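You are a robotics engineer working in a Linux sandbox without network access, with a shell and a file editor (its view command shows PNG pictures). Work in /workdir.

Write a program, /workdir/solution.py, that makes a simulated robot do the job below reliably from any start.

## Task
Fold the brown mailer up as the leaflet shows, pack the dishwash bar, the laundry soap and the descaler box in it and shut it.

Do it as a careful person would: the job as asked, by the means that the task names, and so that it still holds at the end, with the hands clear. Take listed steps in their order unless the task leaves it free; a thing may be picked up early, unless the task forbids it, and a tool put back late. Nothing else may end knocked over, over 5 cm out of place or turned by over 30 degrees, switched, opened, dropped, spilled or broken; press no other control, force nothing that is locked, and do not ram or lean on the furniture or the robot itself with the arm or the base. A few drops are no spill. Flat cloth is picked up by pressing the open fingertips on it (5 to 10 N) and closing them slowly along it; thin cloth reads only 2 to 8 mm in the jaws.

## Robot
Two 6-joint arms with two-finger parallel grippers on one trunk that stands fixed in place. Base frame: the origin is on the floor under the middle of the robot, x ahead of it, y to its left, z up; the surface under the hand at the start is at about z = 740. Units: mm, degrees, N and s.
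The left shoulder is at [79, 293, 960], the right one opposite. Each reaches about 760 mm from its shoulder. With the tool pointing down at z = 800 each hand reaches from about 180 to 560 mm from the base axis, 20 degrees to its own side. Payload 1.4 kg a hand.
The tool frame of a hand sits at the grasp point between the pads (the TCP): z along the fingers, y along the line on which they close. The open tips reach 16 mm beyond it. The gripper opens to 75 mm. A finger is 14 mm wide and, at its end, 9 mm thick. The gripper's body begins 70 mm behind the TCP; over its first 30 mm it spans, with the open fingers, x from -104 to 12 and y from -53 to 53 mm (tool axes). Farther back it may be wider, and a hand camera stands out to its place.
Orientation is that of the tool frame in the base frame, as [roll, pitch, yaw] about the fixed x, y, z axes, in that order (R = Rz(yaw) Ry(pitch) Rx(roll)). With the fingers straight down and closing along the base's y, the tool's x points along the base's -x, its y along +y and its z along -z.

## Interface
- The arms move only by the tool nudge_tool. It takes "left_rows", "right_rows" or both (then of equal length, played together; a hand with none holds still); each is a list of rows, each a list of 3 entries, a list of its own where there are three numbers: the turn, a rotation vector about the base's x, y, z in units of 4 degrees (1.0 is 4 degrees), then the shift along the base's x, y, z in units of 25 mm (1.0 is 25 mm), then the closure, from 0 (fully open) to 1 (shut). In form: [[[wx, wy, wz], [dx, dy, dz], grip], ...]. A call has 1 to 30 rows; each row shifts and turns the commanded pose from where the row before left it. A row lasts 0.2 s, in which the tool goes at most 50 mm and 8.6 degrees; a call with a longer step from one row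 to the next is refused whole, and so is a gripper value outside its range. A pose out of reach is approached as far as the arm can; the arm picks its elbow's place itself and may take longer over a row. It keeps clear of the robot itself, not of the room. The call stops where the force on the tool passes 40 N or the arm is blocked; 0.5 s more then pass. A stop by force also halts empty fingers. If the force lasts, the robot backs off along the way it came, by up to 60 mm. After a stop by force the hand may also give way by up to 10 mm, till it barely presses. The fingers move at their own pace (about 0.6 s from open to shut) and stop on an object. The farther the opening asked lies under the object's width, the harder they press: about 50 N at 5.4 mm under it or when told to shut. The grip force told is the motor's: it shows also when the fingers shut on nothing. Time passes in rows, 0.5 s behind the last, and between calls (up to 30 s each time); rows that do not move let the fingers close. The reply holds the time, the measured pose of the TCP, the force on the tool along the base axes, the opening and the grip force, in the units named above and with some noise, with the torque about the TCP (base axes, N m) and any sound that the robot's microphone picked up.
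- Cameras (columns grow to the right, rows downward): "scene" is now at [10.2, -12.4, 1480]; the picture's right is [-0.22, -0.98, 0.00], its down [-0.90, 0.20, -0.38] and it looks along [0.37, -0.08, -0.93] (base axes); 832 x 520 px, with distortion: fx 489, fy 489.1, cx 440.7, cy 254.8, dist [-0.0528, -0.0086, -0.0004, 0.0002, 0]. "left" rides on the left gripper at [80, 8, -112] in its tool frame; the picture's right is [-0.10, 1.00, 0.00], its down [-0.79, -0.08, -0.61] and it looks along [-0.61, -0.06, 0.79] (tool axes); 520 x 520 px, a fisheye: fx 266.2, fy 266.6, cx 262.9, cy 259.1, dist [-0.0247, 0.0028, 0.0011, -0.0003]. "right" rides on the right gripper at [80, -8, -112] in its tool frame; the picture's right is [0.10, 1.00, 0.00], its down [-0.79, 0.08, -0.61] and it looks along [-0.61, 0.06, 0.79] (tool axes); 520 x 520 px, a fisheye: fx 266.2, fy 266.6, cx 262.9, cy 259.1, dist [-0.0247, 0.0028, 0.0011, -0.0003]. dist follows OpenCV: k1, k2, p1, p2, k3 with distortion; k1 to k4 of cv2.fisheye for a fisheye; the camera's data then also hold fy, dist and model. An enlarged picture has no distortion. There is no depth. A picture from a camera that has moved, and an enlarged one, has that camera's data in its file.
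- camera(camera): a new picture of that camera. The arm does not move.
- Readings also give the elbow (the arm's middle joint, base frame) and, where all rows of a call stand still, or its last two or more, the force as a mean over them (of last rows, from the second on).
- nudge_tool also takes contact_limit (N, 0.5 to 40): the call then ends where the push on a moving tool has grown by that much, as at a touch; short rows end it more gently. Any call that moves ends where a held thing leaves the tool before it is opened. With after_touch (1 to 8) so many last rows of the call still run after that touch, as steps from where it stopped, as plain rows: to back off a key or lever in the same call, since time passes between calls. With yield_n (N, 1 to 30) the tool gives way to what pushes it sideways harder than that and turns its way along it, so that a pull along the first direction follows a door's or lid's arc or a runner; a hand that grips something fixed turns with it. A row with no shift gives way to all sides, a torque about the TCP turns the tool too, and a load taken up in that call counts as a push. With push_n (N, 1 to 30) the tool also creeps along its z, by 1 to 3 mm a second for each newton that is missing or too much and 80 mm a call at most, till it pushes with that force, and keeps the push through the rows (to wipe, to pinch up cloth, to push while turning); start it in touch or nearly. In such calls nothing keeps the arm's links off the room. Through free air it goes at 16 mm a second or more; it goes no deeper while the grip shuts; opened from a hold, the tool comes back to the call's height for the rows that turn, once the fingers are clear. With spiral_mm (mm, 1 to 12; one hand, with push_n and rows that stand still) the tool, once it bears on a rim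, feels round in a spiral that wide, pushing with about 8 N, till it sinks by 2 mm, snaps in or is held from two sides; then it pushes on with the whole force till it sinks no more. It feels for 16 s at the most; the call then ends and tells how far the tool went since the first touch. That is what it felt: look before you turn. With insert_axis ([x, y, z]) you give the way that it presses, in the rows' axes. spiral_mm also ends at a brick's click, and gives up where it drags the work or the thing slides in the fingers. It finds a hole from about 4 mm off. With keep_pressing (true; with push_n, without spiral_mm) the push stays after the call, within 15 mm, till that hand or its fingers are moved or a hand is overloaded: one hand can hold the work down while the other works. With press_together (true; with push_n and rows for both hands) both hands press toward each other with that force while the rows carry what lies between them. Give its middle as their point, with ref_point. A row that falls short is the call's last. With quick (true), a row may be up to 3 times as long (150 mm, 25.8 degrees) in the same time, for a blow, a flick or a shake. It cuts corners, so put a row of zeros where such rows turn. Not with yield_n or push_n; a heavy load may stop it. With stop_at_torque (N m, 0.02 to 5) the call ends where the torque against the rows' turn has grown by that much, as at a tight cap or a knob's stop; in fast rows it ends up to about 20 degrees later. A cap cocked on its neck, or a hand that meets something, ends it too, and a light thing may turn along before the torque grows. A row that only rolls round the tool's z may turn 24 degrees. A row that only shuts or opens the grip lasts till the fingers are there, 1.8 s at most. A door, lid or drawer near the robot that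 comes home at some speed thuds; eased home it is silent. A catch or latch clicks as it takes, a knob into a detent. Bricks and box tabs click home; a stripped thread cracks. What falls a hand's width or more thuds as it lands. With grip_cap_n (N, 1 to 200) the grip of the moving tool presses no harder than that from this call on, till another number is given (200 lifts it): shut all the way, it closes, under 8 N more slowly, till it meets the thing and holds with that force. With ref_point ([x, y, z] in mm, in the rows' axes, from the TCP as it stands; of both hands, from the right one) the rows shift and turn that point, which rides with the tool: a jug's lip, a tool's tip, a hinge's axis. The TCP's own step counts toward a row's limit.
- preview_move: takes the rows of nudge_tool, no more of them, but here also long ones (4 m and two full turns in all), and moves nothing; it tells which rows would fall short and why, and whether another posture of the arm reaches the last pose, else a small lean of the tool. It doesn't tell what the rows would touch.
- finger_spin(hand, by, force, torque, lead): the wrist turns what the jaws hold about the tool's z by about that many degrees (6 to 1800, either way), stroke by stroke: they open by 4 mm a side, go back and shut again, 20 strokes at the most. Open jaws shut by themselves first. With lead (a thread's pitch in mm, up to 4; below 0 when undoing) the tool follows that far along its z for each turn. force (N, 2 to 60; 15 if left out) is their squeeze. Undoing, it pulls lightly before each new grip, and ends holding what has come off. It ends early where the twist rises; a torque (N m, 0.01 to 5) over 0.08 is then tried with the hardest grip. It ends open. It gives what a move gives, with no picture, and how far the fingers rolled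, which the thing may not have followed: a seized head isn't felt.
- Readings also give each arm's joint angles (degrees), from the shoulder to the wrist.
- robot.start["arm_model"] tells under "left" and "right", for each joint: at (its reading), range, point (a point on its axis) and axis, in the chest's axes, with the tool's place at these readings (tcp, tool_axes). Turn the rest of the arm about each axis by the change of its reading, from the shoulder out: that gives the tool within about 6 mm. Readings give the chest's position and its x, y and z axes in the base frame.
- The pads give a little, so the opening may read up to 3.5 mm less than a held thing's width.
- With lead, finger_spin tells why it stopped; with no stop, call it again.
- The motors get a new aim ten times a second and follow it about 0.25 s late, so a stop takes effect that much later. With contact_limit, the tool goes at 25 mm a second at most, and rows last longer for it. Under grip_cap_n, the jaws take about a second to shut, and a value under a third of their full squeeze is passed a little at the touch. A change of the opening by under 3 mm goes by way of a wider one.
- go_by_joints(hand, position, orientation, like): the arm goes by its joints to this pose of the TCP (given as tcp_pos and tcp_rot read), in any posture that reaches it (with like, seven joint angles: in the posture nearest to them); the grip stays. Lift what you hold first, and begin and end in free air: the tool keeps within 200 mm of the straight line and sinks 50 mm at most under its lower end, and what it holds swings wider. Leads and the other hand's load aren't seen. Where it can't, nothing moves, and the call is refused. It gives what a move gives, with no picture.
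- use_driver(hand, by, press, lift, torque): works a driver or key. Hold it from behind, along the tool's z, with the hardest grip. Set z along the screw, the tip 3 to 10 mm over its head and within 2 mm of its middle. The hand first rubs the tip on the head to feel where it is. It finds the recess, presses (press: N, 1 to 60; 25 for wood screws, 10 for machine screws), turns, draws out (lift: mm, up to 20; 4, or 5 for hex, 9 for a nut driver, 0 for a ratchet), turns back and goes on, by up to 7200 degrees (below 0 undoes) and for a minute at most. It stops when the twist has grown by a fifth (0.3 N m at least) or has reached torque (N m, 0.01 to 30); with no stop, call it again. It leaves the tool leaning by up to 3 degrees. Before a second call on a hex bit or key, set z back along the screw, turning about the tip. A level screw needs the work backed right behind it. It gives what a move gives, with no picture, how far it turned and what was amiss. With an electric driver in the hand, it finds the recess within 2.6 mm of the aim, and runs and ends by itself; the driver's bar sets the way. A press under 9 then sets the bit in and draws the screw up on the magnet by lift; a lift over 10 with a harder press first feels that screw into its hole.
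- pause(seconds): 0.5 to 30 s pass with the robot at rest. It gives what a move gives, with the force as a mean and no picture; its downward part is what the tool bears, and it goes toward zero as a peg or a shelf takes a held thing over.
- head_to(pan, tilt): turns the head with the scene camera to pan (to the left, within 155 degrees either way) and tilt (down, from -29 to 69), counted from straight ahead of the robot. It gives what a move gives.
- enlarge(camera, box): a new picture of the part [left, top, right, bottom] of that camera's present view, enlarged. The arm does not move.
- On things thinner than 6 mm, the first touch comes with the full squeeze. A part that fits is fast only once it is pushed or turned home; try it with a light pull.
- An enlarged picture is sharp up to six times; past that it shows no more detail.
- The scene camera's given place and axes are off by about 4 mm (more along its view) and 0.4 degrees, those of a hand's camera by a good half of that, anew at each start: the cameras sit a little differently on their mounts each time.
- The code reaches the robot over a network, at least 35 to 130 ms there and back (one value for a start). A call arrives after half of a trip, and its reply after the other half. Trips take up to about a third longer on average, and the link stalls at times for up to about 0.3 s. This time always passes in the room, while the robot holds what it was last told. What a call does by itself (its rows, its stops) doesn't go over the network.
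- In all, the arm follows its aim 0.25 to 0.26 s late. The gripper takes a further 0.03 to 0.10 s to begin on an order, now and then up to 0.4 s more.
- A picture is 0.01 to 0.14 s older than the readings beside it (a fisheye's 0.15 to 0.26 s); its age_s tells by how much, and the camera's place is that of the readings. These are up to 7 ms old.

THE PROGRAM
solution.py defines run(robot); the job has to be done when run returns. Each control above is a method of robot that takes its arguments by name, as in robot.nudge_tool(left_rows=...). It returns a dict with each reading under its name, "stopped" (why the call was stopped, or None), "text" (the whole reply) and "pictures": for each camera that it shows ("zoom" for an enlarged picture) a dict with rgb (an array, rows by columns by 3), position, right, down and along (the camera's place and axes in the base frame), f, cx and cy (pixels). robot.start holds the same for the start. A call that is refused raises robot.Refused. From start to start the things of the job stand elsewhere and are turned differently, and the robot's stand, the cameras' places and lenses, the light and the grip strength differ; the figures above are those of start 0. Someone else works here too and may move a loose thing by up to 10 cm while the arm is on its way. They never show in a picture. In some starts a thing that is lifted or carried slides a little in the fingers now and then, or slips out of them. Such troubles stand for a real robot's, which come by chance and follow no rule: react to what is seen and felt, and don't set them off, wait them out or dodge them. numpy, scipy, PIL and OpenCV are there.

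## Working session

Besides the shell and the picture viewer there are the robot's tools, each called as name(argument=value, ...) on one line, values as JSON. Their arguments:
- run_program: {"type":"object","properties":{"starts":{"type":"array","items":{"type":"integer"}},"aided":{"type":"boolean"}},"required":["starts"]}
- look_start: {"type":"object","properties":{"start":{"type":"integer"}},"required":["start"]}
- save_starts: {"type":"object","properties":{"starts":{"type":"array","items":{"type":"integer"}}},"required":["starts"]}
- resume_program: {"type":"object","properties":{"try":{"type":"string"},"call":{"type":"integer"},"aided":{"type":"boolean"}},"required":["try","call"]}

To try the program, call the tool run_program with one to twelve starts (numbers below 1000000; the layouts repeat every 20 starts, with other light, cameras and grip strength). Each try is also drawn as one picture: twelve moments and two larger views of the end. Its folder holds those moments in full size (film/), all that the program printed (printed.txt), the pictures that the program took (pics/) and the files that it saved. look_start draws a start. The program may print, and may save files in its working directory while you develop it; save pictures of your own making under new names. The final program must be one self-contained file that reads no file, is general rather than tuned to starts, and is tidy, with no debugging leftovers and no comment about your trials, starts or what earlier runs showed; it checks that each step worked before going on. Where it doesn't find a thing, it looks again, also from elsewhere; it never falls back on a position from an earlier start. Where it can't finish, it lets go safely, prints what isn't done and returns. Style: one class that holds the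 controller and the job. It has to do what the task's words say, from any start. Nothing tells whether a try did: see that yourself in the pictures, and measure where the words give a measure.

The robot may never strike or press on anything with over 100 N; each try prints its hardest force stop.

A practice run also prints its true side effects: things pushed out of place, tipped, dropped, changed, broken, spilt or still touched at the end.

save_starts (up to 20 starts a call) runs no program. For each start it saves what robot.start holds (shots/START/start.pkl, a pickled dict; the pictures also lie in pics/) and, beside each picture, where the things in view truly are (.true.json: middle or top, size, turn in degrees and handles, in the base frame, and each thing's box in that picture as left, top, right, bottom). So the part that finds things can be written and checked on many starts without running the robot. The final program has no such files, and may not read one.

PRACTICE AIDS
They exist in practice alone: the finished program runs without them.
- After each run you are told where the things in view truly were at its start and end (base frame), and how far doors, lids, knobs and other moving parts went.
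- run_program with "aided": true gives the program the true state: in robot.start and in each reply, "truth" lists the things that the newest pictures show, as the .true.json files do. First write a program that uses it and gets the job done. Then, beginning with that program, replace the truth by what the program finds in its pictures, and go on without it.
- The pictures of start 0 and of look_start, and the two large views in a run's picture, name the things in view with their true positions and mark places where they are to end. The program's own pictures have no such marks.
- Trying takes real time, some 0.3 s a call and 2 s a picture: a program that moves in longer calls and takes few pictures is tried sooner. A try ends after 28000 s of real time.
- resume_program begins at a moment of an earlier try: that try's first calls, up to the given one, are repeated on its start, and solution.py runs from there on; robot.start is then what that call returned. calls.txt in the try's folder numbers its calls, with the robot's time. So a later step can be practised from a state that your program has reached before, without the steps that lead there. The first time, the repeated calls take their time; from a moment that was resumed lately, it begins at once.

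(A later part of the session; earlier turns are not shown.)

```bash
cd /workdir && wc -l src/*.py dev/*.py && cat src/a_geom.py
```

```text
   392 src/a_geom.py
   356 src/b_ctrl.py
   455 src/c_job.py
   170 src/d_pack.py
    82 src/dev.py
   161 dev/base.py
    25 dev/e1.py
    29 dev/e2.py
    24 dev/e3.py
    18 dev/e4.py
    22 dev/e5.py
    11 dev/e6.py
    19 dev/e7.py
    26 dev/lib1.py
    37 dev/lib2.py
    29 dev/x1.py
    26 dev/x10.py
     5 dev/x11.py
    14 dev/x2.py
    26 dev/x3.py
     8 dev/x4.py
    23 dev/x5.py
    14 dev/x6.py
    50 dev/x7.py
    15 dev/x8.py
     6 dev/x9.py
  2043 total
"""Folds a roll-end mailer, packs three products in it and shuts it.

Lengths are in mm and angles in degrees. The mailer's frame has its origin on the table under
the middle of the floor panel, x to the right, y toward the lid and z up.
"""
import re
from collections import namedtuple

import cv2
import numpy as np
from scipy.ndimage import map_coordinates
from scipy.spatial.transform import Rotation

HANDS = ("left", "right")
SIDE = {"left": -1, "right": 1}
OTHER = {"left": "right", "right": "left"}
TABLE_Z = 740.0
WORK_PLACE = (362.0, -100.0)                  # x and yaw at which the hands reach the front wall and the sides
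PACKING_PLACE = (355.0, -65.0, -112.0)        # x, y and yaw of the box while it is packed and shut
TIP = np.array([0.0, 0.0, 16.0])             # end of the fingers in the tool frame
TIP_CORNER = np.array([6.5, 0.0, 14.0])      # the corner of it that the hand's camera sees
JOINTS = [0, 1, 3, 4, 5, 6]                  # the entries of a joint reading that move
STIFFNESS = np.array([340, 400, 400, 14, 14, 13.0])   # of the joints, N m / rad
UP = np.array([0.0, 0.0, 1.0])
# Each product's length and width, the colour channel that rules its pack, and its place across the box.
PRODUCTS = {"descaler box": (70, 50, 0, 56), "laundry soap": (80, 45, 2, 4), "dishwash bar": (75, 48, 1, -56)}
RULING = ((1, 1.9, 1.9), (1.2, 1, 1.55), (1.75, 1.15, 1))   # by how much it exceeds red, green and blue

# A point on a hand's way. Without a grip the fingers keep theirs; the force is what the tips exert.
Way = namedtuple("Way", "tips axes grip force", defaults=(None, None))


def turn(axis, degrees):
    """Rotation matrix about an axis."""
    x, y, z = np.asarray(axis, float) / np.linalg.norm(axis)
    k = np.array([[0, -z, y], [z, 0, -x], [-y, x, 0]])
    a = np.radians(degrees)
    return np.eye(3) + np.sin(a) * k + (1 - np.cos(a)) * k @ k


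def turn_vector(matrix):
    """Rotation vector of a matrix, in degrees."""
    return Rotation.from_matrix(matrix).as_rotvec(degrees=True)


def turn_by(vector):
    return Rotation.from_rotvec(vector, degrees=True).as_matrix()


def heading(degrees):
    a = np.radians(degrees)
    return np.array([np.cos(a), np.sin(a), 0.0])


def attitude(spin=0.0, lean=0.0, toward=90.0):
    """Tool axes: fingers down, the camera toward -y turned by spin, the tips leading by lean."""
    return (turn(heading(toward - 90), lean) @ turn(UP, spin + 90) @ np.diag([-1.0, 1, -1]))


def pad_way(point, axes, facing, opening, force=None):
    """The Way that puts the tip of the pad that faces a direction at a point."""
    across = axes[:, 1] * np.sign(axes[:, 1] @ facing)
    return Way(point + across * opening / 2, axes, 1 - opening / 75, force)


def swing(out, up, degrees):
    """The direction of a flap that is folded so far from out toward up, and that of its motion."""
    cos, sin, _ = heading(degrees)
    return cos * out + sin * up, cos * up - sin * out


def blank_panels():
    """The die cut: name -> (parent, point on the crease, outward direction, outline)."""
    corner = [(70 + 22 * np.cos(a), 292.5 + 22 * np.sin(a)) for a in np.linspace(0, np.pi / 2, 5)]
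    panels = {
        "floor": (None, None, None, [(-108.2, -66.5), (108.2, -66.5), (108.2, 66.5), (-108.2, 66.5)]),
        "front": ("floor", (0, -66.5), (0, -1),
                  [(-105, -66.5), (-105, -128.8), (-11, -128.8), (-7.8, -121), (0, -117.8),
                   (7.8, -121), (11, -128.8), (105, -128.8), (105, -66.5)]),
        "back": ("floor", (0, 66.5), (0, 1), [(-105, 66.5), (105, 66.5), (105, 129.5), (-105, 129.5)]),
        "lid": ("back", (0, 129.5), (0, 1), [(-97, 129.5), (97, 129.5), (97, 258.5), (-97, 258.5)]),
        "tuck": ("lid", (0, 258.5), (0, 1),
                 [(92, 258.5)] + corner + [(-x, y) for x, y in corner[::-1]] + [(-92, 258.5)]),
    }
    ear = [(105, 69.5), (163, 69.5), (167, 73), (167, 110.5), (142, 123.5), (105, 127)]
    wing = [(97, 250), (150, 232), (150, 185), (141, 169), (132, 156), (123, 145), (115, 138),
            (107, 133.5), (97, 131)]
    inner = [(177.8, 63.5), (238.5, 60.5), (238.5, 48), (241.5, 47), (241.5, 22), (238.5, 21)]
    for hand, s in SIDE.items():
        for name, parent, crease, outline in (
                ("back ear", "back", 105, ear),
                ("front ear", "front", 105, [(x, -y) for x, y in ear]),
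                ("wing", "lid", 97, wing),
                ("outer", "floor", 108.2, [(108.2, -67.5), (171.3, -67.5), (171.3, 67.5), (108.2, 67.5)]),
                ("top", f"{hand} outer", 171.3, [(171.3, -63.5), (177.8, -63.5), (177.8, 63.5), (171.3, 63.5)]),
                ("inner", f"{hand} top", 177.8, inner + [(x, -y) for x, y in inner[::-1]])):
            panels[f"{hand} {name}"] = (parent, (s * crease, 0), (s, 0), [(s * x, y) for x, y in outline])
    return panels


def rim_of(outline, step=5.0):
    """An outline as a fine polygon, with sample points on it and their anticlockwise tangents."""
    a = np.c_[np.array(outline, float), np.zeros(len(outline))]
    b = np.roll(a, -1, 0)
    sense = np.sign(np.cross(a, b)[:, 2].sum())
    polygon, points, tangents = [], [], []
    for p, q in zip(a, b):
        length = np.linalg.norm(q - p)
        n = max(1, round(length / step))
        polygon += [p + (q - p) * k / n for k in range(n)]
        if length > 7:
            points += [p + (q - p) * (k + 0.5) / n for k in range(n)]
            tangents += [sense * (q - p) / length] * n
    return np.array(polygon), np.array(points).reshape(-1, 3), np.array(tangents).reshape(-1, 3)


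PANELS = blank_panels()
RIMS = {name: rim_of(panel[3]) for name, panel in PANELS.items()}
DIE = np.full((700, 700), -1.0)              # the number of the panel at each mm of the flat die cut
for number, (rim, _, _) in enumerate(RIMS.values()):
    cv2.fillPoly(DIE, [np.round(rim[:, :2] + 350).astype(np.int32)], number)


def panel_at(points):
    u, v = np.clip(np.nan_to_num(points[:, :2]) + 350.5, 0, 699).astype(int).T
    return DIE[v, u]


def panel_frames(angles):
    """For each panel, the turn and shift from the flat die cut into the mailer's frame."""
    frames = {"floor": (np.eye(3), 1.5 * UP)}
    for name, (parent, crease, out, _) in list(PANELS.items())[1:]:
        fold = turn([out[1], -out[0], 0], angles.get(name, 0.0))
        crease = np.array([*crease, 0.0])
        axes, origin = frames[parent]
        frames[name] = (axes @ fold, origin + axes @ (crease - fold @ crease))
    return frames


def hinge(name, at, angles):
    """A point on a panel's crease, that far along it, the panel's direction when flat, and its inside."""
    parent, crease, out, _ = PANELS[name]
    axes, origin = panel_frames(angles)[parent]
    return axes @ (np.array([*crease, 0.0]) + at * np.abs([out[1], out[0], 0])) + origin, axes @ [*out, 0], axes[:, 2]


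def hangs_on(name, ancestor):
    return name is not None and (name == ancestor or hangs_on(PANELS[name][0], ancestor))


def project(view, points):
    """Pixels of points that are given in the base frame."""
    x, y, z = np.moveaxis((np.asarray(points) - view["position"]) @ view["axes"], -1, 0)
    k = view.get("dist")
    if view.get("model") == "fisheye":
        r = np.hypot(x, y) + 1e-9
        a = np.arctan2(r, z)
        scale = a * (1 + k[0] * a**2 + k[1] * a**4 + k[2] * a**6 + k[3] * a**8) / r
        x, y = x * scale, y * scale
    else:
        x, y = x / z, y / z
        if k is not None:
            r2 = np.minimum(x * x + y * y, 2.0)
            scale = 1 + k[0] * r2 + k[1] * r2**2 + k[4] * r2**3
            x, y = (x * scale + 2 * k[2] * x * y + k[3] * (r2 + 2 * x * x),
                    y * scale + k[2] * (r2 + 2 * y * y) + 2 * k[3] * x * y)
    return np.stack([view["cx"] + view["f"] * x, view["cy"] + view.get("fy", view["f"]) * y], -1)


def rays(view, pixels):
    """Unit directions in the base frame through these pixels."""
    pixels = np.asarray(pixels, float).reshape(-1, 1, 2)
    matrix = np.array([[view["f"], 0, view["cx"]], [0, view.get("fy", view["f"]), view["cy"]], [0, 0, 1]])
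    undistort = cv2.fisheye.undistortPoints if view.get("model") == "fisheye" else cv2.undistortPoints
    xy = undistort(pixels, matrix, np.array(view.get("dist", np.zeros(5)), float))[:, 0]
    d = np.c_[xy, np.ones(len(xy))] @ view["axes"].T
    return d / np.linalg.norm(d, axis=1)[:, None]


def sample(image, pixels):
    return map_coordinates(image, [pixels[..., 1], pixels[..., 0]], order=1, mode="nearest")


def as_view(picture):
    """A picture with its camera's axes as a matrix and the maps in which edges are looked for."""
    view = {k: v for k, v in picture.items() if v is not None}
    view["position"] = np.array(picture["position"], float)
    view["axes"] = Rotation.from_matrix(
        np.array([picture["right"], picture["down"], picture["along"]], float).T).as_matrix()
    smooth = cv2.GaussianBlur(np.asarray(picture["rgb"], np.float32), (0, 0), 0.7) + 4
    view["light"] = smooth.mean(2)
    view["brown"] = np.log(smooth[..., 0] / smooth[..., 2])
    view["red"] = np.log(smooth[..., 0] / smooth[..., 1])
    view["busy"] = cv2.GaussianBlur(np.hypot(*np.gradient(np.log(view["light"]))), (0, 0), 1.2)
    view["black"] = 1.0 * ((view["light"] < 0.3 * np.percentile(view["light"], 80)) & (view["brown"] < 0.5))
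    return view


def card_behind(frames, eye, points):
    """How far behind each point, seen from the eye, the nearest card lies; all in the mailer's frame."""
    nearest = np.full(len(points), np.inf)
    for number, (axes, origin) in enumerate(frames.values()):
        start, ray = (eye - origin) @ axes, (points - eye) @ axes
        share = -start[2] / np.where(np.abs(ray[:, 2]) > 1e-6, ray[:, 2], 1e-6)
        hit = (share > 0) & (panel_at(start + share[:, None] * ray) == number)
        nearest[hit] = np.minimum(nearest, share)[hit]
    return (nearest - 1) * np.linalg.norm(points - eye, axis=1)


def visible_edges(view, pose, angles):
    """Points on the edges of the mailer that this view would show.

    Gives their places in the base frame, their outward normals in the picture, their panels, and
    which of them lie on the mailer's outline rather than before more card.
    """
    frames, eye = panel_frames(angles), (view["position"] - pose[1]) @ pose[0]
    parts = []
    for name, (axes, origin) in frames.items():
        parent, crease, out, _ = PANELS[name]
        _, rim, along = RIMS[name]
        folded = (np.abs((rim[:, :2] - crease) @ out) < 0.1) & (abs(angles.get(name, 0)) > 40) if parent else False
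        parts.append((rim @ axes.T + origin, along @ axes.T, np.tile(axes[:, 2], (len(rim), 1)),
                      [name] * len(rim), np.broadcast_to(folded, len(rim))))
    points, tangents, normals, names, folded = map(np.concatenate, zip(*parts))
    distance = np.linalg.norm(points - eye, axis=1)[:, None]
    out = np.cross(tangents, points - eye) / distance
    slant = np.linalg.norm(out, axis=1)[:, None] + 1e-9
    out *= np.sign((out * np.cross(tangents, normals)).sum(1))[:, None] / slant
    outer = points + 1.5 * normals * np.sign((out * normals).sum(1))[:, None]
    behind = np.min([card_behind(frames, eye, outer + out * pixels * distance / view["f"]) for pixels in (3, 6)], 0)
    free = np.isinf(behind)
    shown = (free | (behind > 14) | folded) & (card_behind(frames, eye, points) > -5) & (slant[:, 0] > 0.3)
    points = np.where(free[:, None], outer, points) @ pose[0].T + pose[1]
    pixels = project(view, points)
    along = project(view, points + tangents @ pose[0].T) - pixels
    across = np.c_[along[:, 1], -along[:, 0]] / (np.linalg.norm(along, axis=1)[:, None] + 1e-9)
    across *= np.sign(((project(view, points + out @ pose[0].T) - pixels) * across).sum(1))[:, None]
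    shown &= ((pixels > 8) & (pixels < np.array(view["light"].shape[::-1]) - 9)).all(1)
    return points[shown], across[shown], names[shown], free[shown]


def inner_edges(view, pixels, normals, reach):
    """How far along each normal an edge with card on both sides lies, and whether one does within reach."""
    steps = np.arange(-reach - 5, reach + 5.1, 0.5)
    line = pixels[:, None] + normals[:, None] * steps[None, :, None]
    along = np.c_[normals[:, 1], -normals[:, 0]][:, None]
    busy = sum(sample(view["busy"], line + shift * along) for shift in (-2.5, 0, 2.5)) / 3
    card = sample(view["brown"], line) > 0.7 * np.median(sample(view["brown"], pixels))
    at = np.arange(10, len(steps) - 10)
    ridge = busy[:, at] - np.maximum(busy[:, at - 8], busy[:, at + 8])
    ridge = np.where(card[:, at - 10] & card[:, at + 10] & (busy[:, at] >= np.maximum(busy[:, at - 1], busy[:, at + 1])), ridge, 0)
    best = (np.minimum(ridge, 0.05) * (1 - 0.3 * np.abs(steps[at]) / reach)).argmax(1)
    return steps[at[best]], ridge[np.arange(len(line)), best] > 0.014


def card_edges(view, pixels, normals, reach):
    """How far along each normal the card ends, and whether it does so within reach."""
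    steps = np.arange(-reach - 4, reach + 4.1, 0.5)
    line = pixels[:, None] + normals[:, None] * steps[None, :, None]
    brown, red, light, black = (sample(view[key], line) for key in ("brown", "red", "light", "black"))
    total = np.c_[np.zeros(len(line)), np.cumsum(brown, 1)]
    at = np.arange(8, len(steps) - 8)
    drop = (total[:, at] - total[:, at - 6] - total[:, at + 7] + total[:, at + 1]) / 6
    plain = (light[:, at + 6] > 0.4 * light[:, at - 6]) & (black[:, at - 6] + black[:, at + 6] < 0.5)
    drop = np.where(plain & (brown[:, at + 6] > -0.15) & (red[:, at - 6] < 0.8 * brown[:, at - 6]), drop, 0)
    best = (np.minimum(drop, 0.5) * (1 - 0.3 * np.abs(steps[at]) / reach)).argmax(1)
    row, column = np.arange(len(line))[:, None], at[best][:, None]
    inside = brown[row, column - np.arange(5, 8)].mean(1, keepdims=True)
    outside = brown[row, column + np.arange(5, 8)].mean(1, keepdims=True)
    share = np.clip((brown[row, column + np.arange(-4, 5)] - outside) / np.maximum(inside - outside, 0.05), 0, 1)
    return steps[at[best]] + (share.sum(1) - 4.5) / 2, drop[row[:, 0], best] > 0.13


def fit_outline(view, pose, angles, pivot, spread, loose, reaches):
    """Fits the mailer's outline to a view.

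    The unknowns are a shift and a turn about the pivot, with the prior covariance spread, and
    the creases in loose (name -> standard deviation).
    """
    prior = np.diag(np.r_[np.zeros(6), [1 / s**2 for s in loose.values()]])
    prior[:6, :6] = np.linalg.inv(spread)
    x = np.zeros(len(prior))
    fit = {"found": 0, "share": 0.0}
    for reach in reaches:
        rotation = turn_by(x[3:6])
        now = (rotation @ pose[0], rotation @ (pose[1] - pivot) + pivot + x[:3])
        bent = {**angles, **{name: angles.get(name, 0) + a for name, a in zip(loose, x[6:])}}
        points, normals, names, free = visible_edges(view, now, bent)
        pixels = project(view, points)
        lit = sample(view["black"], pixels + 4 * normals) + sample(view["black"], pixels - 4 * normals) < 0.5
        if lit.sum() < 12:
            return {"found": 0, "share": 0.0}
        offset, seen = np.where(free, card_edges(view, pixels, normals, reach), inner_edges(view, pixels, normals, reach))
        tolerance = np.where(free, 1, 1.7)
        slope = np.stack([((project(view, points + 0.1 * e) - pixels) * normals).sum(1) * 10 for e in np.eye(3)], 1)
        columns = [slope, np.radians(np.cross(points - pivot - x[:3], slope))]
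        frames = panel_frames(bent)
        for name in loose:
            _, crease, out, _ = PANELS[name]
            axes, origin = now[0] @ frames[name][0], now[0] @ frames[name][1] + now[1]
            sweep = np.cross(axes @ [out[1], -out[0], 0], points - origin - axes @ [*crease, 0])
            moved = np.isin(names, [n for n in PANELS if hangs_on(n, name)])
            columns.append(np.radians((sweep * slope).sum(1) * moved)[:, None])
        jacobian, step = np.hstack(columns), np.zeros(len(x))
        for k in range(1, 7):
            miss = jacobian @ step - offset
            weight = 0.25 * seen / tolerance**2 / (1 + (miss / np.maximum(0.8 * tolerance, reach * 0.62**k))**2)**2
            information = jacobian.T @ (jacobian * weight[:, None]) + prior
            step -= np.linalg.solve(information, jacobian.T @ (weight * miss) + prior @ (x + step))
        x += step
        good = (seen > 0) & (np.abs(jacobian @ step - offset) < 1.5 * tolerance)
        fit = {"pose": now, "angles": bent, "change": x[:6], "spread": np.linalg.inv(information)[:6, :6],
               "found": int(good.sum()), "share": (good & lit).sum() / lit.sum(),
               "names": names, "good": good, "lit": lit, "pixels": pixels + normals * offset[:, None]}
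    return fit


def search_outline(view, pose, angles, span, twist):
    """The place on the table, within span and twist of a pose, that suits a view best."""
    points, normals, _, free = visible_edges(view, pose, angles)
    points, normals = points[free], normals[free]
    rim = (points - pose[1]) @ pose[0]
    ahead = rays(view, project(view, points) + 8 * normals) - rays(view, project(view, points))
    ahead = ahead / np.linalg.norm(ahead, axis=1)[:, None] @ pose[0]
    keep = slice(None, None, max(1, len(rim) // 120))
    rim, ahead = rim[keep], ahead[keep]
    usable = (view["light"] > 0.3 * np.percentile(view["light"], 80)) & (view["brown"] > 0) & (view["red"] < 0.6)
    brown = cv2.GaussianBlur(np.clip(view["brown"], 0, 1.2), (0, 0), 1.5)
    size = np.array(brown.shape[::-1])

    def at(image, places):
        u, v = np.moveaxis(np.clip(np.round(project(view, places)).astype(int), 0, size - 1), -1, 0)
        return image[v, u]

    best = pose
    for step, margin in ((16, 14), (5, 6)):
        grid = np.arange(-span, span + 1, step)
        shifts = np.array([(x, y, 0) for x in grid for y in grid])[:, None] + best[1]
        trials = []
        for angle in np.arange(-twist, twist + 0.1, step / 4):
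            axes = turn(UP, angle) @ best[0]
            inside, outside = (shifts + (rim + s * margin * ahead) @ axes.T for s in (-1, 1))
            drop = np.clip(at(brown, inside) - at(brown, outside), -0.25, 0.25)
            score = (drop * (at(usable, inside) & at(usable, outside))).mean(1)
            trials.append((score.max(), axes, shifts[score.argmax(), 0]))
        best = max(trials, key=lambda trial: trial[0])[1:]
        span, twist = 15, 5
    return best


def fingertip_pixel(view, place, direction):
    """The pixel of the dark fingertip that is expected at a place, or None."""
    centre = project(view, place)
    along = project(view, place + direction) - centre
    along /= np.linalg.norm(along)
    across = np.array([-along[1], along[0]])
    scale = view["f"] / np.linalg.norm(place - view["position"])
    steps = np.arange(-10, 10, 0.1) * scale
    patch = sample(np.asarray(view["rgb"], np.float32).max(2),
                   centre + steps[:, None, None] * along + steps[None, :, None] * across)
    dark, bright = np.percentile(patch[:15], 8), np.median(patch[-40:])
    count, labels = cv2.connectedComponents((patch < (dark + bright) / 2).astype(np.uint8))
    if count < 2 or bright < 1.8 * dark or not labels[0].any():
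        return None
    finger = labels == np.bincount(labels[0][labels[0] > 0]).argmax()
    end = np.flatnonzero(finger.sum(1) >= 6).max()
    columns = np.nonzero(finger[max(end - 10, 0):end + 1])[1]
    if end > len(steps) - 10 or np.ptp(columns) > 45:
        return None
    return centre + steps[end] * along + steps[columns].mean() * across


def find_product(view, name, centre, span, height=TABLE_Z + 12):
    """A product's middle and the heading of its long side, looked for within span of a place."""
    length, width, channel, _ = PRODUCTS[name]
    steps = np.arange(-span, span + 1.0)
    x, y = np.meshgrid(centre[0] + steps, centre[1] + steps)
    pixels = project(view, np.stack([x, y, np.full_like(x, height)], -1)).astype(np.float32)
    top = cv2.remap(np.asarray(view["rgb"]), pixels[..., 0], pixels[..., 1], cv2.INTER_LINEAR)
    top = cv2.GaussianBlur(top.astype(np.float32), (0, 0), 1.0) + 4
    mask = (top[..., [channel]] >= top * RULING[channel]).all(2).astype(np.uint8)
    mask = cv2.morphologyEx(mask, cv2.MORPH_OPEN, np.ones((3, 3)))
    mask = cv2.morphologyEx(mask, cv2.MORPH_CLOSE, cv2.getStructuringElement(cv2.MORPH_ELLIPSE, (27, 27)))
    best, least = None, 22.0
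    for contour in cv2.findContours(mask, cv2.RETR_EXTERNAL, cv2.CHAIN_APPROX_SIMPLE)[0]:
        (u, v), (a, b), angle = cv2.minAreaRect(contour)
        miss = np.hypot(max(a, b) - length - 2, min(a, b) - width - 2)
        if miss < least and cv2.contourArea(cv2.convexHull(contour)) > 0.8 * a * b:
            best, least = (np.array([centre[0] + u - span, centre[1] + v - span, height]), angle + 90 * (a < b)), miss
    return best
```

```bash
cd /workdir && cat src/b_ctrl.py
```

```text
class MailerPacker:
    """Controller and job.

    One Kalman filter holds the joint offsets of both arms, the scene camera's error and the
    mailer's place. Each hand works in the mailer's frame as its own camera saw that last.
    """

    SLOT = {"left": slice(0, 6), "right": slice(6, 12), "scene": slice(12, 18), "mailer": slice(18, 21)}

    def __init__(self, robot):
        self.robot = robot
        self.reading = robot.start
        self.chest = np.array(robot.start["chest position"], float)
        self.state = np.zeros(21)
        self.covariance = np.diag(np.array([2.0] * 12 + [4, 4, 6, 0.4, 0.4, 0.4] + [50, 50, 20])**2)
        self.angles = {}
        self.clicks = 0
        self.aim = {hand: self.read_pose(hand) for hand in HANDS}
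        self.grip = {hand: 0.0 for hand in HANDS}
        self.frame, self.mount = {}, {}
        self.tip_shift = {hand: np.zeros(3) for hand in HANDS}
        for hand in HANDS:
            view, (axes, place) = as_view(robot.start["pictures"][hand]), self.aim[hand]
            self.mount[hand] = (axes.T @ view["axes"], axes.T @ (view["position"] - place))

    # Kinematics. A pose is (axes, place); "read" poses are the motors', the others are true.

    def read_pose(self, hand):
        return (Rotation.from_euler("xyz", self.reading[f"{hand}_tcp_rot"], degrees=True).as_matrix(),
                np.array(self.reading[f"{hand}_tcp_pos"], float))

    def forward(self, hand, joints):
        """The tool's pose at these joint angles, and the Jacobian of its tips (per degree)."""
        model = self.robot.start["arm_model"][hand]
        axes, shift, points, directions = np.eye(3), self.chest, [], []
        for index, angle in zip(JOINTS, joints):
            point, axis = np.array(model["point"][index]), model["axis"][index]
            points.append(axes @ point + shift)
            directions.append(axes @ axis)
            rotation = turn(axis, angle - model["at"][index])
            axes, shift = axes @ rotation, shift + axes @ (point - rotation @ point)
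        pose = (axes @ np.array(model["tool_axes"]).T, axes @ model["tcp"] + shift)
        lever = pose[1] + pose[0] @ TIP - np.array(points)
        return pose, np.vstack([np.radians(np.cross(directions, lever)).T, np.array(directions).T])

    def inverse(self, hand, pose, margin=0.0, offsets=0.0):
        """Joint angles for a pose, kept that far inside their ranges, and how far they miss it."""
        low, high = np.array(self.robot.start["arm_model"][hand]["range"], float)[JOINTS].T + offsets
        joints = np.array(self.reading[f"{hand}_joint angles"], float)[JOINTS]
        joints[2] = max(joints[2], 45)
        weight = np.array([1, 1, 1, 3.5, 3.5, 3.5])
        for _ in range(40):
            (axes, place), jacobian = self.forward(hand, joints)
            miss = weight * np.r_[pose[1] + pose[0] @ TIP - place - axes @ TIP, turn_vector(pose[0] @ axes.T)]
            if np.linalg.norm(miss) < 0.03:
                break
            jacobian = jacobian * weight[:, None]
            step = np.linalg.solve(jacobian.T @ jacobian + 0.01 * np.eye(6), jacobian.T @ miss)
            joints = joints + step * min(1, 30 / np.abs(step).max())
            joints[5] = (joints[5] + 180) % 360 - 180
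            joints[:5] = np.clip(joints, low + margin, high - margin)[:5]
        return joints, np.linalg.norm(miss) + max(0, abs(joints[5]) - high[5] + margin)

    def offset_pose(self, hand, pose, sense, force=None):
        """A read pose made true (sense 1), or the aim for a true pose and a force on the tips (-1)."""
        joints, _ = self.inverse(hand, pose)
        (axes, place), jacobian = self.forward(hand, joints)
        joints = joints + sense * self.state[self.SLOT[hand]]
        if force is not None:
            joints += np.degrees(np.degrees(jacobian[:3].T @ force) / 1000 / STIFFNESS)
        (new_axes, new_place), _ = self.forward(hand, joints)
        return Rotation.from_matrix(new_axes @ axes.T @ pose[0]).as_matrix(), pose[1] + new_place - place

    def mailer_pose(self):
        x, y, yaw = self.state[self.SLOT["mailer"]]
        return turn(UP, yaw), np.array([x, y, TABLE_Z])

    def to_base(self, hand, tips, axes):
        """The tool's pose in the base frame for its tips' place and axes in the mailer's frame."""
        frame_axes, origin = self.frame.get(hand) or self.mailer_pose()
        return frame_axes @ axes, frame_axes @ (np.asarray(tips, float) - axes @ TIP) + origin

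    def where(self, hand, pose=None):
        """The place of the fingertips and the tool's axes in the mailer's frame."""
        frame_axes, origin = self.frame.get(hand) or self.mailer_pose()
        axes, place = self.offset_pose(hand, pose or self.read_pose(hand), 1)
        return frame_axes.T @ (place + axes @ TIP - origin), frame_axes.T @ axes

    def aimed(self, hand):
        """Where the fingertips would be in the mailer's frame if nothing held them back."""
        return self.where(hand, self.aim[hand])[0]

    def lag(self, hand):
        return self.where(hand)[0] - self.aimed(hand)

    def reaches(self, hand, tips, axes):
        joints, miss = self.inverse(hand, self.to_base(hand, tips, axes), margin=6, offsets=self.state[self.SLOT[hand]])
        return miss < 0.5 and joints[2] - self.state[self.SLOT[hand]][2] > 36

    def lean_for(self, hand, ways, along=None):
        """The least lean, away from the shoulder or along a line, with which a hand reaches all these Ways."""
        frame_axes, origin = self.frame.get(hand) or self.mailer_pose()
        shoulder = frame_axes.T @ (self.robot.start["arm_model"][hand]["point"][0] + self.chest - origin)
        outward = np.mean([way[0] for way in ways], 0) - shoulder
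        if along is not None:
            outward = along * np.sign(along @ outward)
        for degrees in range(0, 55, 5):
            lean = turn(np.cross(outward, UP), degrees)
            if all(self.reaches(hand, way[0], lean @ way[1]) for way in ways):
                return lean
        raise RuntimeError(f"the {hand} hand does not reach its work")

    def leaning(self, hand, places, axes, along=None):
        return self.lean_for(hand, [(place, axes) for place in places], along) @ axes

    # Motion

    def send(self, poses, step=45.0, restarts=4, moving=None, **options):
        """Plays read poses (hand -> list of (axes, place, grip)) as rows; False if that is stopped.

        The way is taken up again where the robot halts only because card has slid out of the jaws,
        or because of a jolt on the hand that holds the mailer down.
        """
        rows, stages, moving = {hand: [] for hand in poses}, [], moving or list(poses)
        for index, stage in enumerate(zip(*poses.values())):
            legs = {}
            for hand, (axes, place, grip) in zip(poses, stage):
                legs[hand] = (turn_vector(axes @ self.aim[hand][0].T), place - self.aim[hand][1], self.grip[hand], grip)
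                self.aim[hand], self.grip[hand] = (axes, place), grip
            n = max(max(np.linalg.norm(w) / min(8.0, step / 3), np.linalg.norm(d) / step) for w, d, _, _ in legs.values())
            n = max(1, int(np.ceil(n)))
            stages += [index] * n
            for hand, (w, d, old, new) in legs.items():
                rows[hand] += [[(w / 4 / n).tolist(), (d / 25 / n).tolist(), float(old + (new - old) * (k + 1) / n)]
                               for k in range(n)]
        for first in range(0, len(stages), 30):
            self.reading = self.robot.nudge_tool(
                **{f"{hand}_rows": rows[hand][first:first + 30] for hand in rows}, **options)
            self.clicks += self.reading["text"].count("click")
            if self.reading["stopped"]:
                resting = {hand: [(*self.aim[hand], self.grip[hand])] for hand in HANDS if hand not in poses}
                self.aim = {hand: self.read_pose(hand) for hand in HANDS}
                halt = re.search(r"row (\d+) \((\w+) hand\)", self.reading["stopped"])
                if not (halt and restarts and (halt[2] not in moving or "left the tool" in self.reading["stopped"])):
                    return False
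                row = first + int(halt[1]) - 1
                self.grip.update({hand: rows[hand][row][2] for hand in rows})
                ahead = {hand: [(*self.aim[hand], self.grip[hand])] + poses[hand][stages[row]:] for hand in poses}
                stay = {hand: pose * (stages[-1] - stages[row] + 2) for hand, pose in resting.items()}
                return self.send({**ahead, **stay}, min(step, 20), restarts - 1, moving, **options)
            short = [hand for hand in rows if f"{hand} hand out of reach" in self.reading["text"]]
            if short:
                self.aim.update({hand: self.read_pose(hand) for hand in short})
                return False
        return True

    def move(self, paths, step=45.0, **options):
        """Moves hands together along paths of Way points in the mailer's frame."""
        poses = {}
        for hand, path in paths.items():
            poses[hand], grip = [], self.grip[hand]
            for way in (Way(*point) for point in path):
                grip = grip if way.grip is None else way.grip
                push = None if way.force is None else self.mailer_pose()[0] @ way.force
                poses[hand].append((*self.offset_pose(hand, self.to_base(hand, way.tips, way.axes), -1, push), grip))
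        return self.send(poses, step, **options)

    def go(self, hand, *path, **options):
        """Moves one hand, and gives the job up if it does not get through."""
        if not self.move({hand: path}, **options):
            raise RuntimeError(f"the {hand} hand was stopped on its way")

    def go_both(self, paths, **options):
        if not self.move(paths, **options):
            raise RuntimeError("the hands were stopped on their way")

    def follow(self, hand, ways, together=1, step=25, near=9.0):
        """Moves along Ways, so many at a time, and makes up for what the soft joints fall short."""
        extra = np.zeros(3)
        for first in range(0, len(ways), together):
            part = ways[first:first + together]
            for _ in range(3):
                self.go(hand, *(way._replace(tips=way.tips + extra) for way in part), step=step)
                miss = (part[-1].tips - self.where(hand)[0]) * [1, 1, 0]
                extra, part = np.clip(extra + 0.6 * miss, -18, 18), part[-1:]
                if np.linalg.norm(miss) < near:
                    break
            else:
                raise RuntimeError(f"the {hand} hand is held back")

    def press(self, hand, force, seconds=1.0, direction=-UP):
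        """Has the robot push with this force for a while, and works out how far its aim has crept."""
        axis = self.mailer_pose()[0] @ direction / np.linalg.norm(direction)
        rows = [[[0, 0, 0], [0, 0, 0], self.grip[hand]]] * round(5 * seconds)
        self.reading = self.robot.nudge_tool(**{f"{hand}_rows": rows}, push_n=force, insert_axis=axis.tolist())
        if self.reading["stopped"]:
            self.aim = {hand: self.read_pose(hand) for hand in HANDS}
            raise RuntimeError(f"the {hand} hand was stopped while it pressed")
        joints = self.inverse(hand, self.read_pose(hand))[0]
        along = np.linalg.solve(self.forward(hand, joints)[1], np.r_[axis, 0, 0, 0])
        stiffness = along * STIFFNESS * np.radians(1)**2 * 1000
        creep = (force - stiffness @ (self.inverse(hand, self.aim[hand])[0] - joints)) / (stiffness @ along)
        self.aim[hand] = (self.aim[hand][0], self.aim[hand][1] + creep * axis); self.note('press %.1f'%creep, hand)

    def touch_down(self, hand, place, axes, depth=15.0):
        """Lowers the tips onto the surface expected at a place; gives the height at which they rest."""
        pose = self.to_base(hand, place, axes)
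        give = (self.offset_pose(hand, pose, 0, UP)[1] - pose[1])[2]
        step = float(np.clip(14 * give, 1.5, 4.0))
        free = self.reading[f"{hand}_contact_force"][2]
        for aim in np.arange(min(2.5, 5 - 2 * step), -depth, -step):
            self.go(hand, (np.asarray(place) + aim * UP, axes), step=12)
            height = self.where(hand)[0][2]
            if height > place[2] + aim + 2.2 or self.reading[f"{hand}_contact_force"][2] > free + 6:
                return height
        return place[2]

    def rise(self, hand, height):
        """Takes a hand straight up into free air, where it is known to stand at its aim."""
        tips, axes = self.where(hand)
        if tips[2] < height - 5:
            tips[2] = height
            self.go(hand, (tips, self.leaning(hand, [tips], axes)))
        if np.linalg.norm(self.lag(hand)) > 3:
            self.aim[hand] = self.read_pose(hand)

    def travel(self, hand, tips, axes, grip=None, height=110):
        """Takes a hand to a place over the work, turning it the way that its joints can."""
        self.rise(hand, height)
        here, end = self.where(hand)[0], np.array([*tips[:2], max(tips[2], height)])
        first, last = (self.inverse(hand, pose)[0] for pose in (self.read_pose(hand), self.to_base(hand, end, axes)))
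        frame_axes = (self.frame.get(hand) or self.mailer_pose())[0]
        turned = [(here + f * (end - here), frame_axes.T @ self.forward(hand, first + f * (last - first))[0][0], grip)
                  for f in (0.33, 0.67) if np.abs(last - first).max() > 50]
        self.go(hand, *turned, (end, axes, grip), *([(tips, axes)] if tips[2] < height else []))

    # Sight

    def view_of(self, camera, picture=None):
        """A picture with its camera's true pose, a pivot, and how the filter's state moves it."""
        view = as_view(picture or self.robot.camera(camera=camera)["pictures"][camera])
        if camera == "scene":
            error = self.state[self.SLOT["scene"]]
            view["position"] = view["position"] + error[:3]
            view["axes"] = turn_by(error[3:]) @ view["axes"]
            view["pivot"], view["jacobian"] = view["position"], np.eye(6)
            return view
        mount_axes, mount_place = self.mount[camera]
        axes = view["axes"] @ mount_axes.T
        view["read"] = (axes, view["position"] - axes @ mount_place)
        axes, place = self.offset_pose(camera, view["read"], 1)
        view["tool"] = (axes, place)
        view["axes"], view["position"] = axes @ mount_axes, place + axes @ (mount_place - self.tip_shift[camera])
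        view["pivot"] = place + axes @ TIP
        view["jacobian"] = self.forward(camera, self.inverse(camera, view["read"])[0])[1]
        return view

    def enlarged(self, camera, view, points, border):
        """An enlarged view that takes in these points of the base frame."""
        pixels = project(view, points)
        size = np.array(view["light"].shape[::-1])
        middle = (pixels.min(0) + pixels.max(0)) / 2
        half = size * min(0.5, ((np.ptp(pixels, axis=0) / 2 + border) / size).max())
        middle = np.clip(middle, half, size - half)
        box = [int(v) for v in (*(middle - half), *(middle + half))]
        return self.robot.enlarge(camera=camera, box=box)["pictures"]["zoom"]

    def absorb(self, camera, view, slack, loose=None, others=()):
        """Fits the mailer to a view and updates the filter.

        Slack is how far it may have slid, loose how far creases may have turned, and others
        lists further sets of crease angles that are worth a try.
        """
        pose = self.mailer_pose()
        covariance = self.covariance.copy()
        covariance[self.SLOT["mailer"], self.SLOT["mailer"]] += np.diag([slack, slack, slack / 3])**2
        effect = np.zeros((6, 21))
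        effect[:, self.SLOT[camera]] = -view["jacobian"]
        effect[:, self.SLOT["mailer"]] = np.array(
            [[1, 0, 0, 0, 0, 0], [0, 1, 0, 0, 0, 0], [*np.radians(np.cross(UP, view["pivot"] - pose[1])), *UP]]).T
        own = [0.3] * 3 + [0.05] * 3 if camera == "scene" else [1.8] * 3 + [0.35] * 3
        spread = effect @ covariance @ effect.T + np.diag(own)**2
        loose = {**{name: 2.5 for name, angle in self.angles.items() if angle}, **(loose or {})}
        best = {"found": 0, "share": 0.0, "angles": self.angles}
        for other in ({}, *others):
            for reaches in ((12, 8, 5, 3, 3, 3), (36, 26, 18, 12, 8, 5, 3, 3)):
                fit = fit_outline(view, pose, {**best["angles"], **other}, view["pivot"], spread, loose, reaches)
                best = max(best, fit, key=lambda f: f["found"] * f["share"])
                if best["share"] > 0.85:
                    break
        if best["found"] < 35 or best["share"] < 0.55:
            return None
        gain = covariance @ effect.T @ np.linalg.inv(spread)
        self.state = self.state + gain @ best["change"]
        self.covariance = covariance + gain @ (best["spread"] - spread) @ gain.T
        self.angles = best["angles"]
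        self.frame = {}
        if camera != "scene":
            axes, place = self.offset_pose(camera, view["read"], 1)
            rotation = axes @ view["tool"][0].T
            self.frame[camera] = (rotation @ best["pose"][0], rotation @ (best["pose"][1] - view["tool"][1]) + place)
        return best

    def survey(self, span=130, twist=40):
        """Searches the scene camera's picture for the mailer."""
        view = self.view_of("scene")
        axes, origin = search_outline(view, self.mailer_pose(), self.angles, span, twist)
        before = self.state.copy()
        self.state[self.SLOT["mailer"]] = [*origin[:2], np.degrees(np.arctan2(axes[1, 0], axes[0, 0]))]
        fit = self.absorb("scene", view, 15)
        if fit is None:
            self.state = before
        return view if fit else None

    def inspect(self, *others):
        """Measures all creases with both hands out of the way; others are states that may have come about."""
        self.park(*HANDS)
        loose = {name: 7.0 for angles in (self.angles, *others) for name, angle in angles.items() if angle}
        view = self.view_of("scene")
        for slack in (15, 5):
            axes, origin = self.mailer_pose()
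            rim = np.vstack([RIMS[name][0] @ a.T + o for name, (a, o) in panel_frames(self.angles).items()])
            close = self.view_of("scene", self.enlarged("scene", view, rim @ axes.T + origin, 22))
            fit = self.absorb("scene", close, slack, loose, others)
            if fit and fit["share"] > 0.7:
                return
            self.survey()
        raise RuntimeError("the mailer is not seen as it should be")

    def look(self, hand, slack=4.0, loose=None):
        """Finds the mailer with a hand's camera, if need be with the scene camera's help."""
        fit = self.absorb(hand, self.view_of(hand), slack, loose)
        if fit is None:
            self.survey()
            fit = self.absorb(hand, self.view_of(hand), 10, loose)
        if fit is None:
            raise RuntimeError("the mailer is not seen as it should be")
        return fit

    def find_fingertips(self, hand, view):
        """Measures where the open fingertips are in the hand's camera; False if they don't show."""
        axes, place = view["tool"]
        corners = [place + axes @ (TIP_CORNER + [0, y, 0]) for y in (-38, 38)]
        close = as_view(self.enlarged(hand, view, corners, 26))
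        axes, place = view["read"]
        pixels = [fingertip_pixel(close, place + axes @ (TIP_CORNER + [0, y, 0]), axes[:, 2]) for y in (-38, 38)]
        if any(pixel is None for pixel in pixels):
            return False
        a, b = rays(close, pixels) @ axes
        middle = (a + b) / np.linalg.norm(a + b)
        shift = self.mount[hand][1] + middle * 38 / np.tan(np.arccos(a @ b) / 2) - TIP_CORNER
        if np.linalg.norm(shift) > 12:
            return False
        self.tip_shift[hand] = shift
        return True
```

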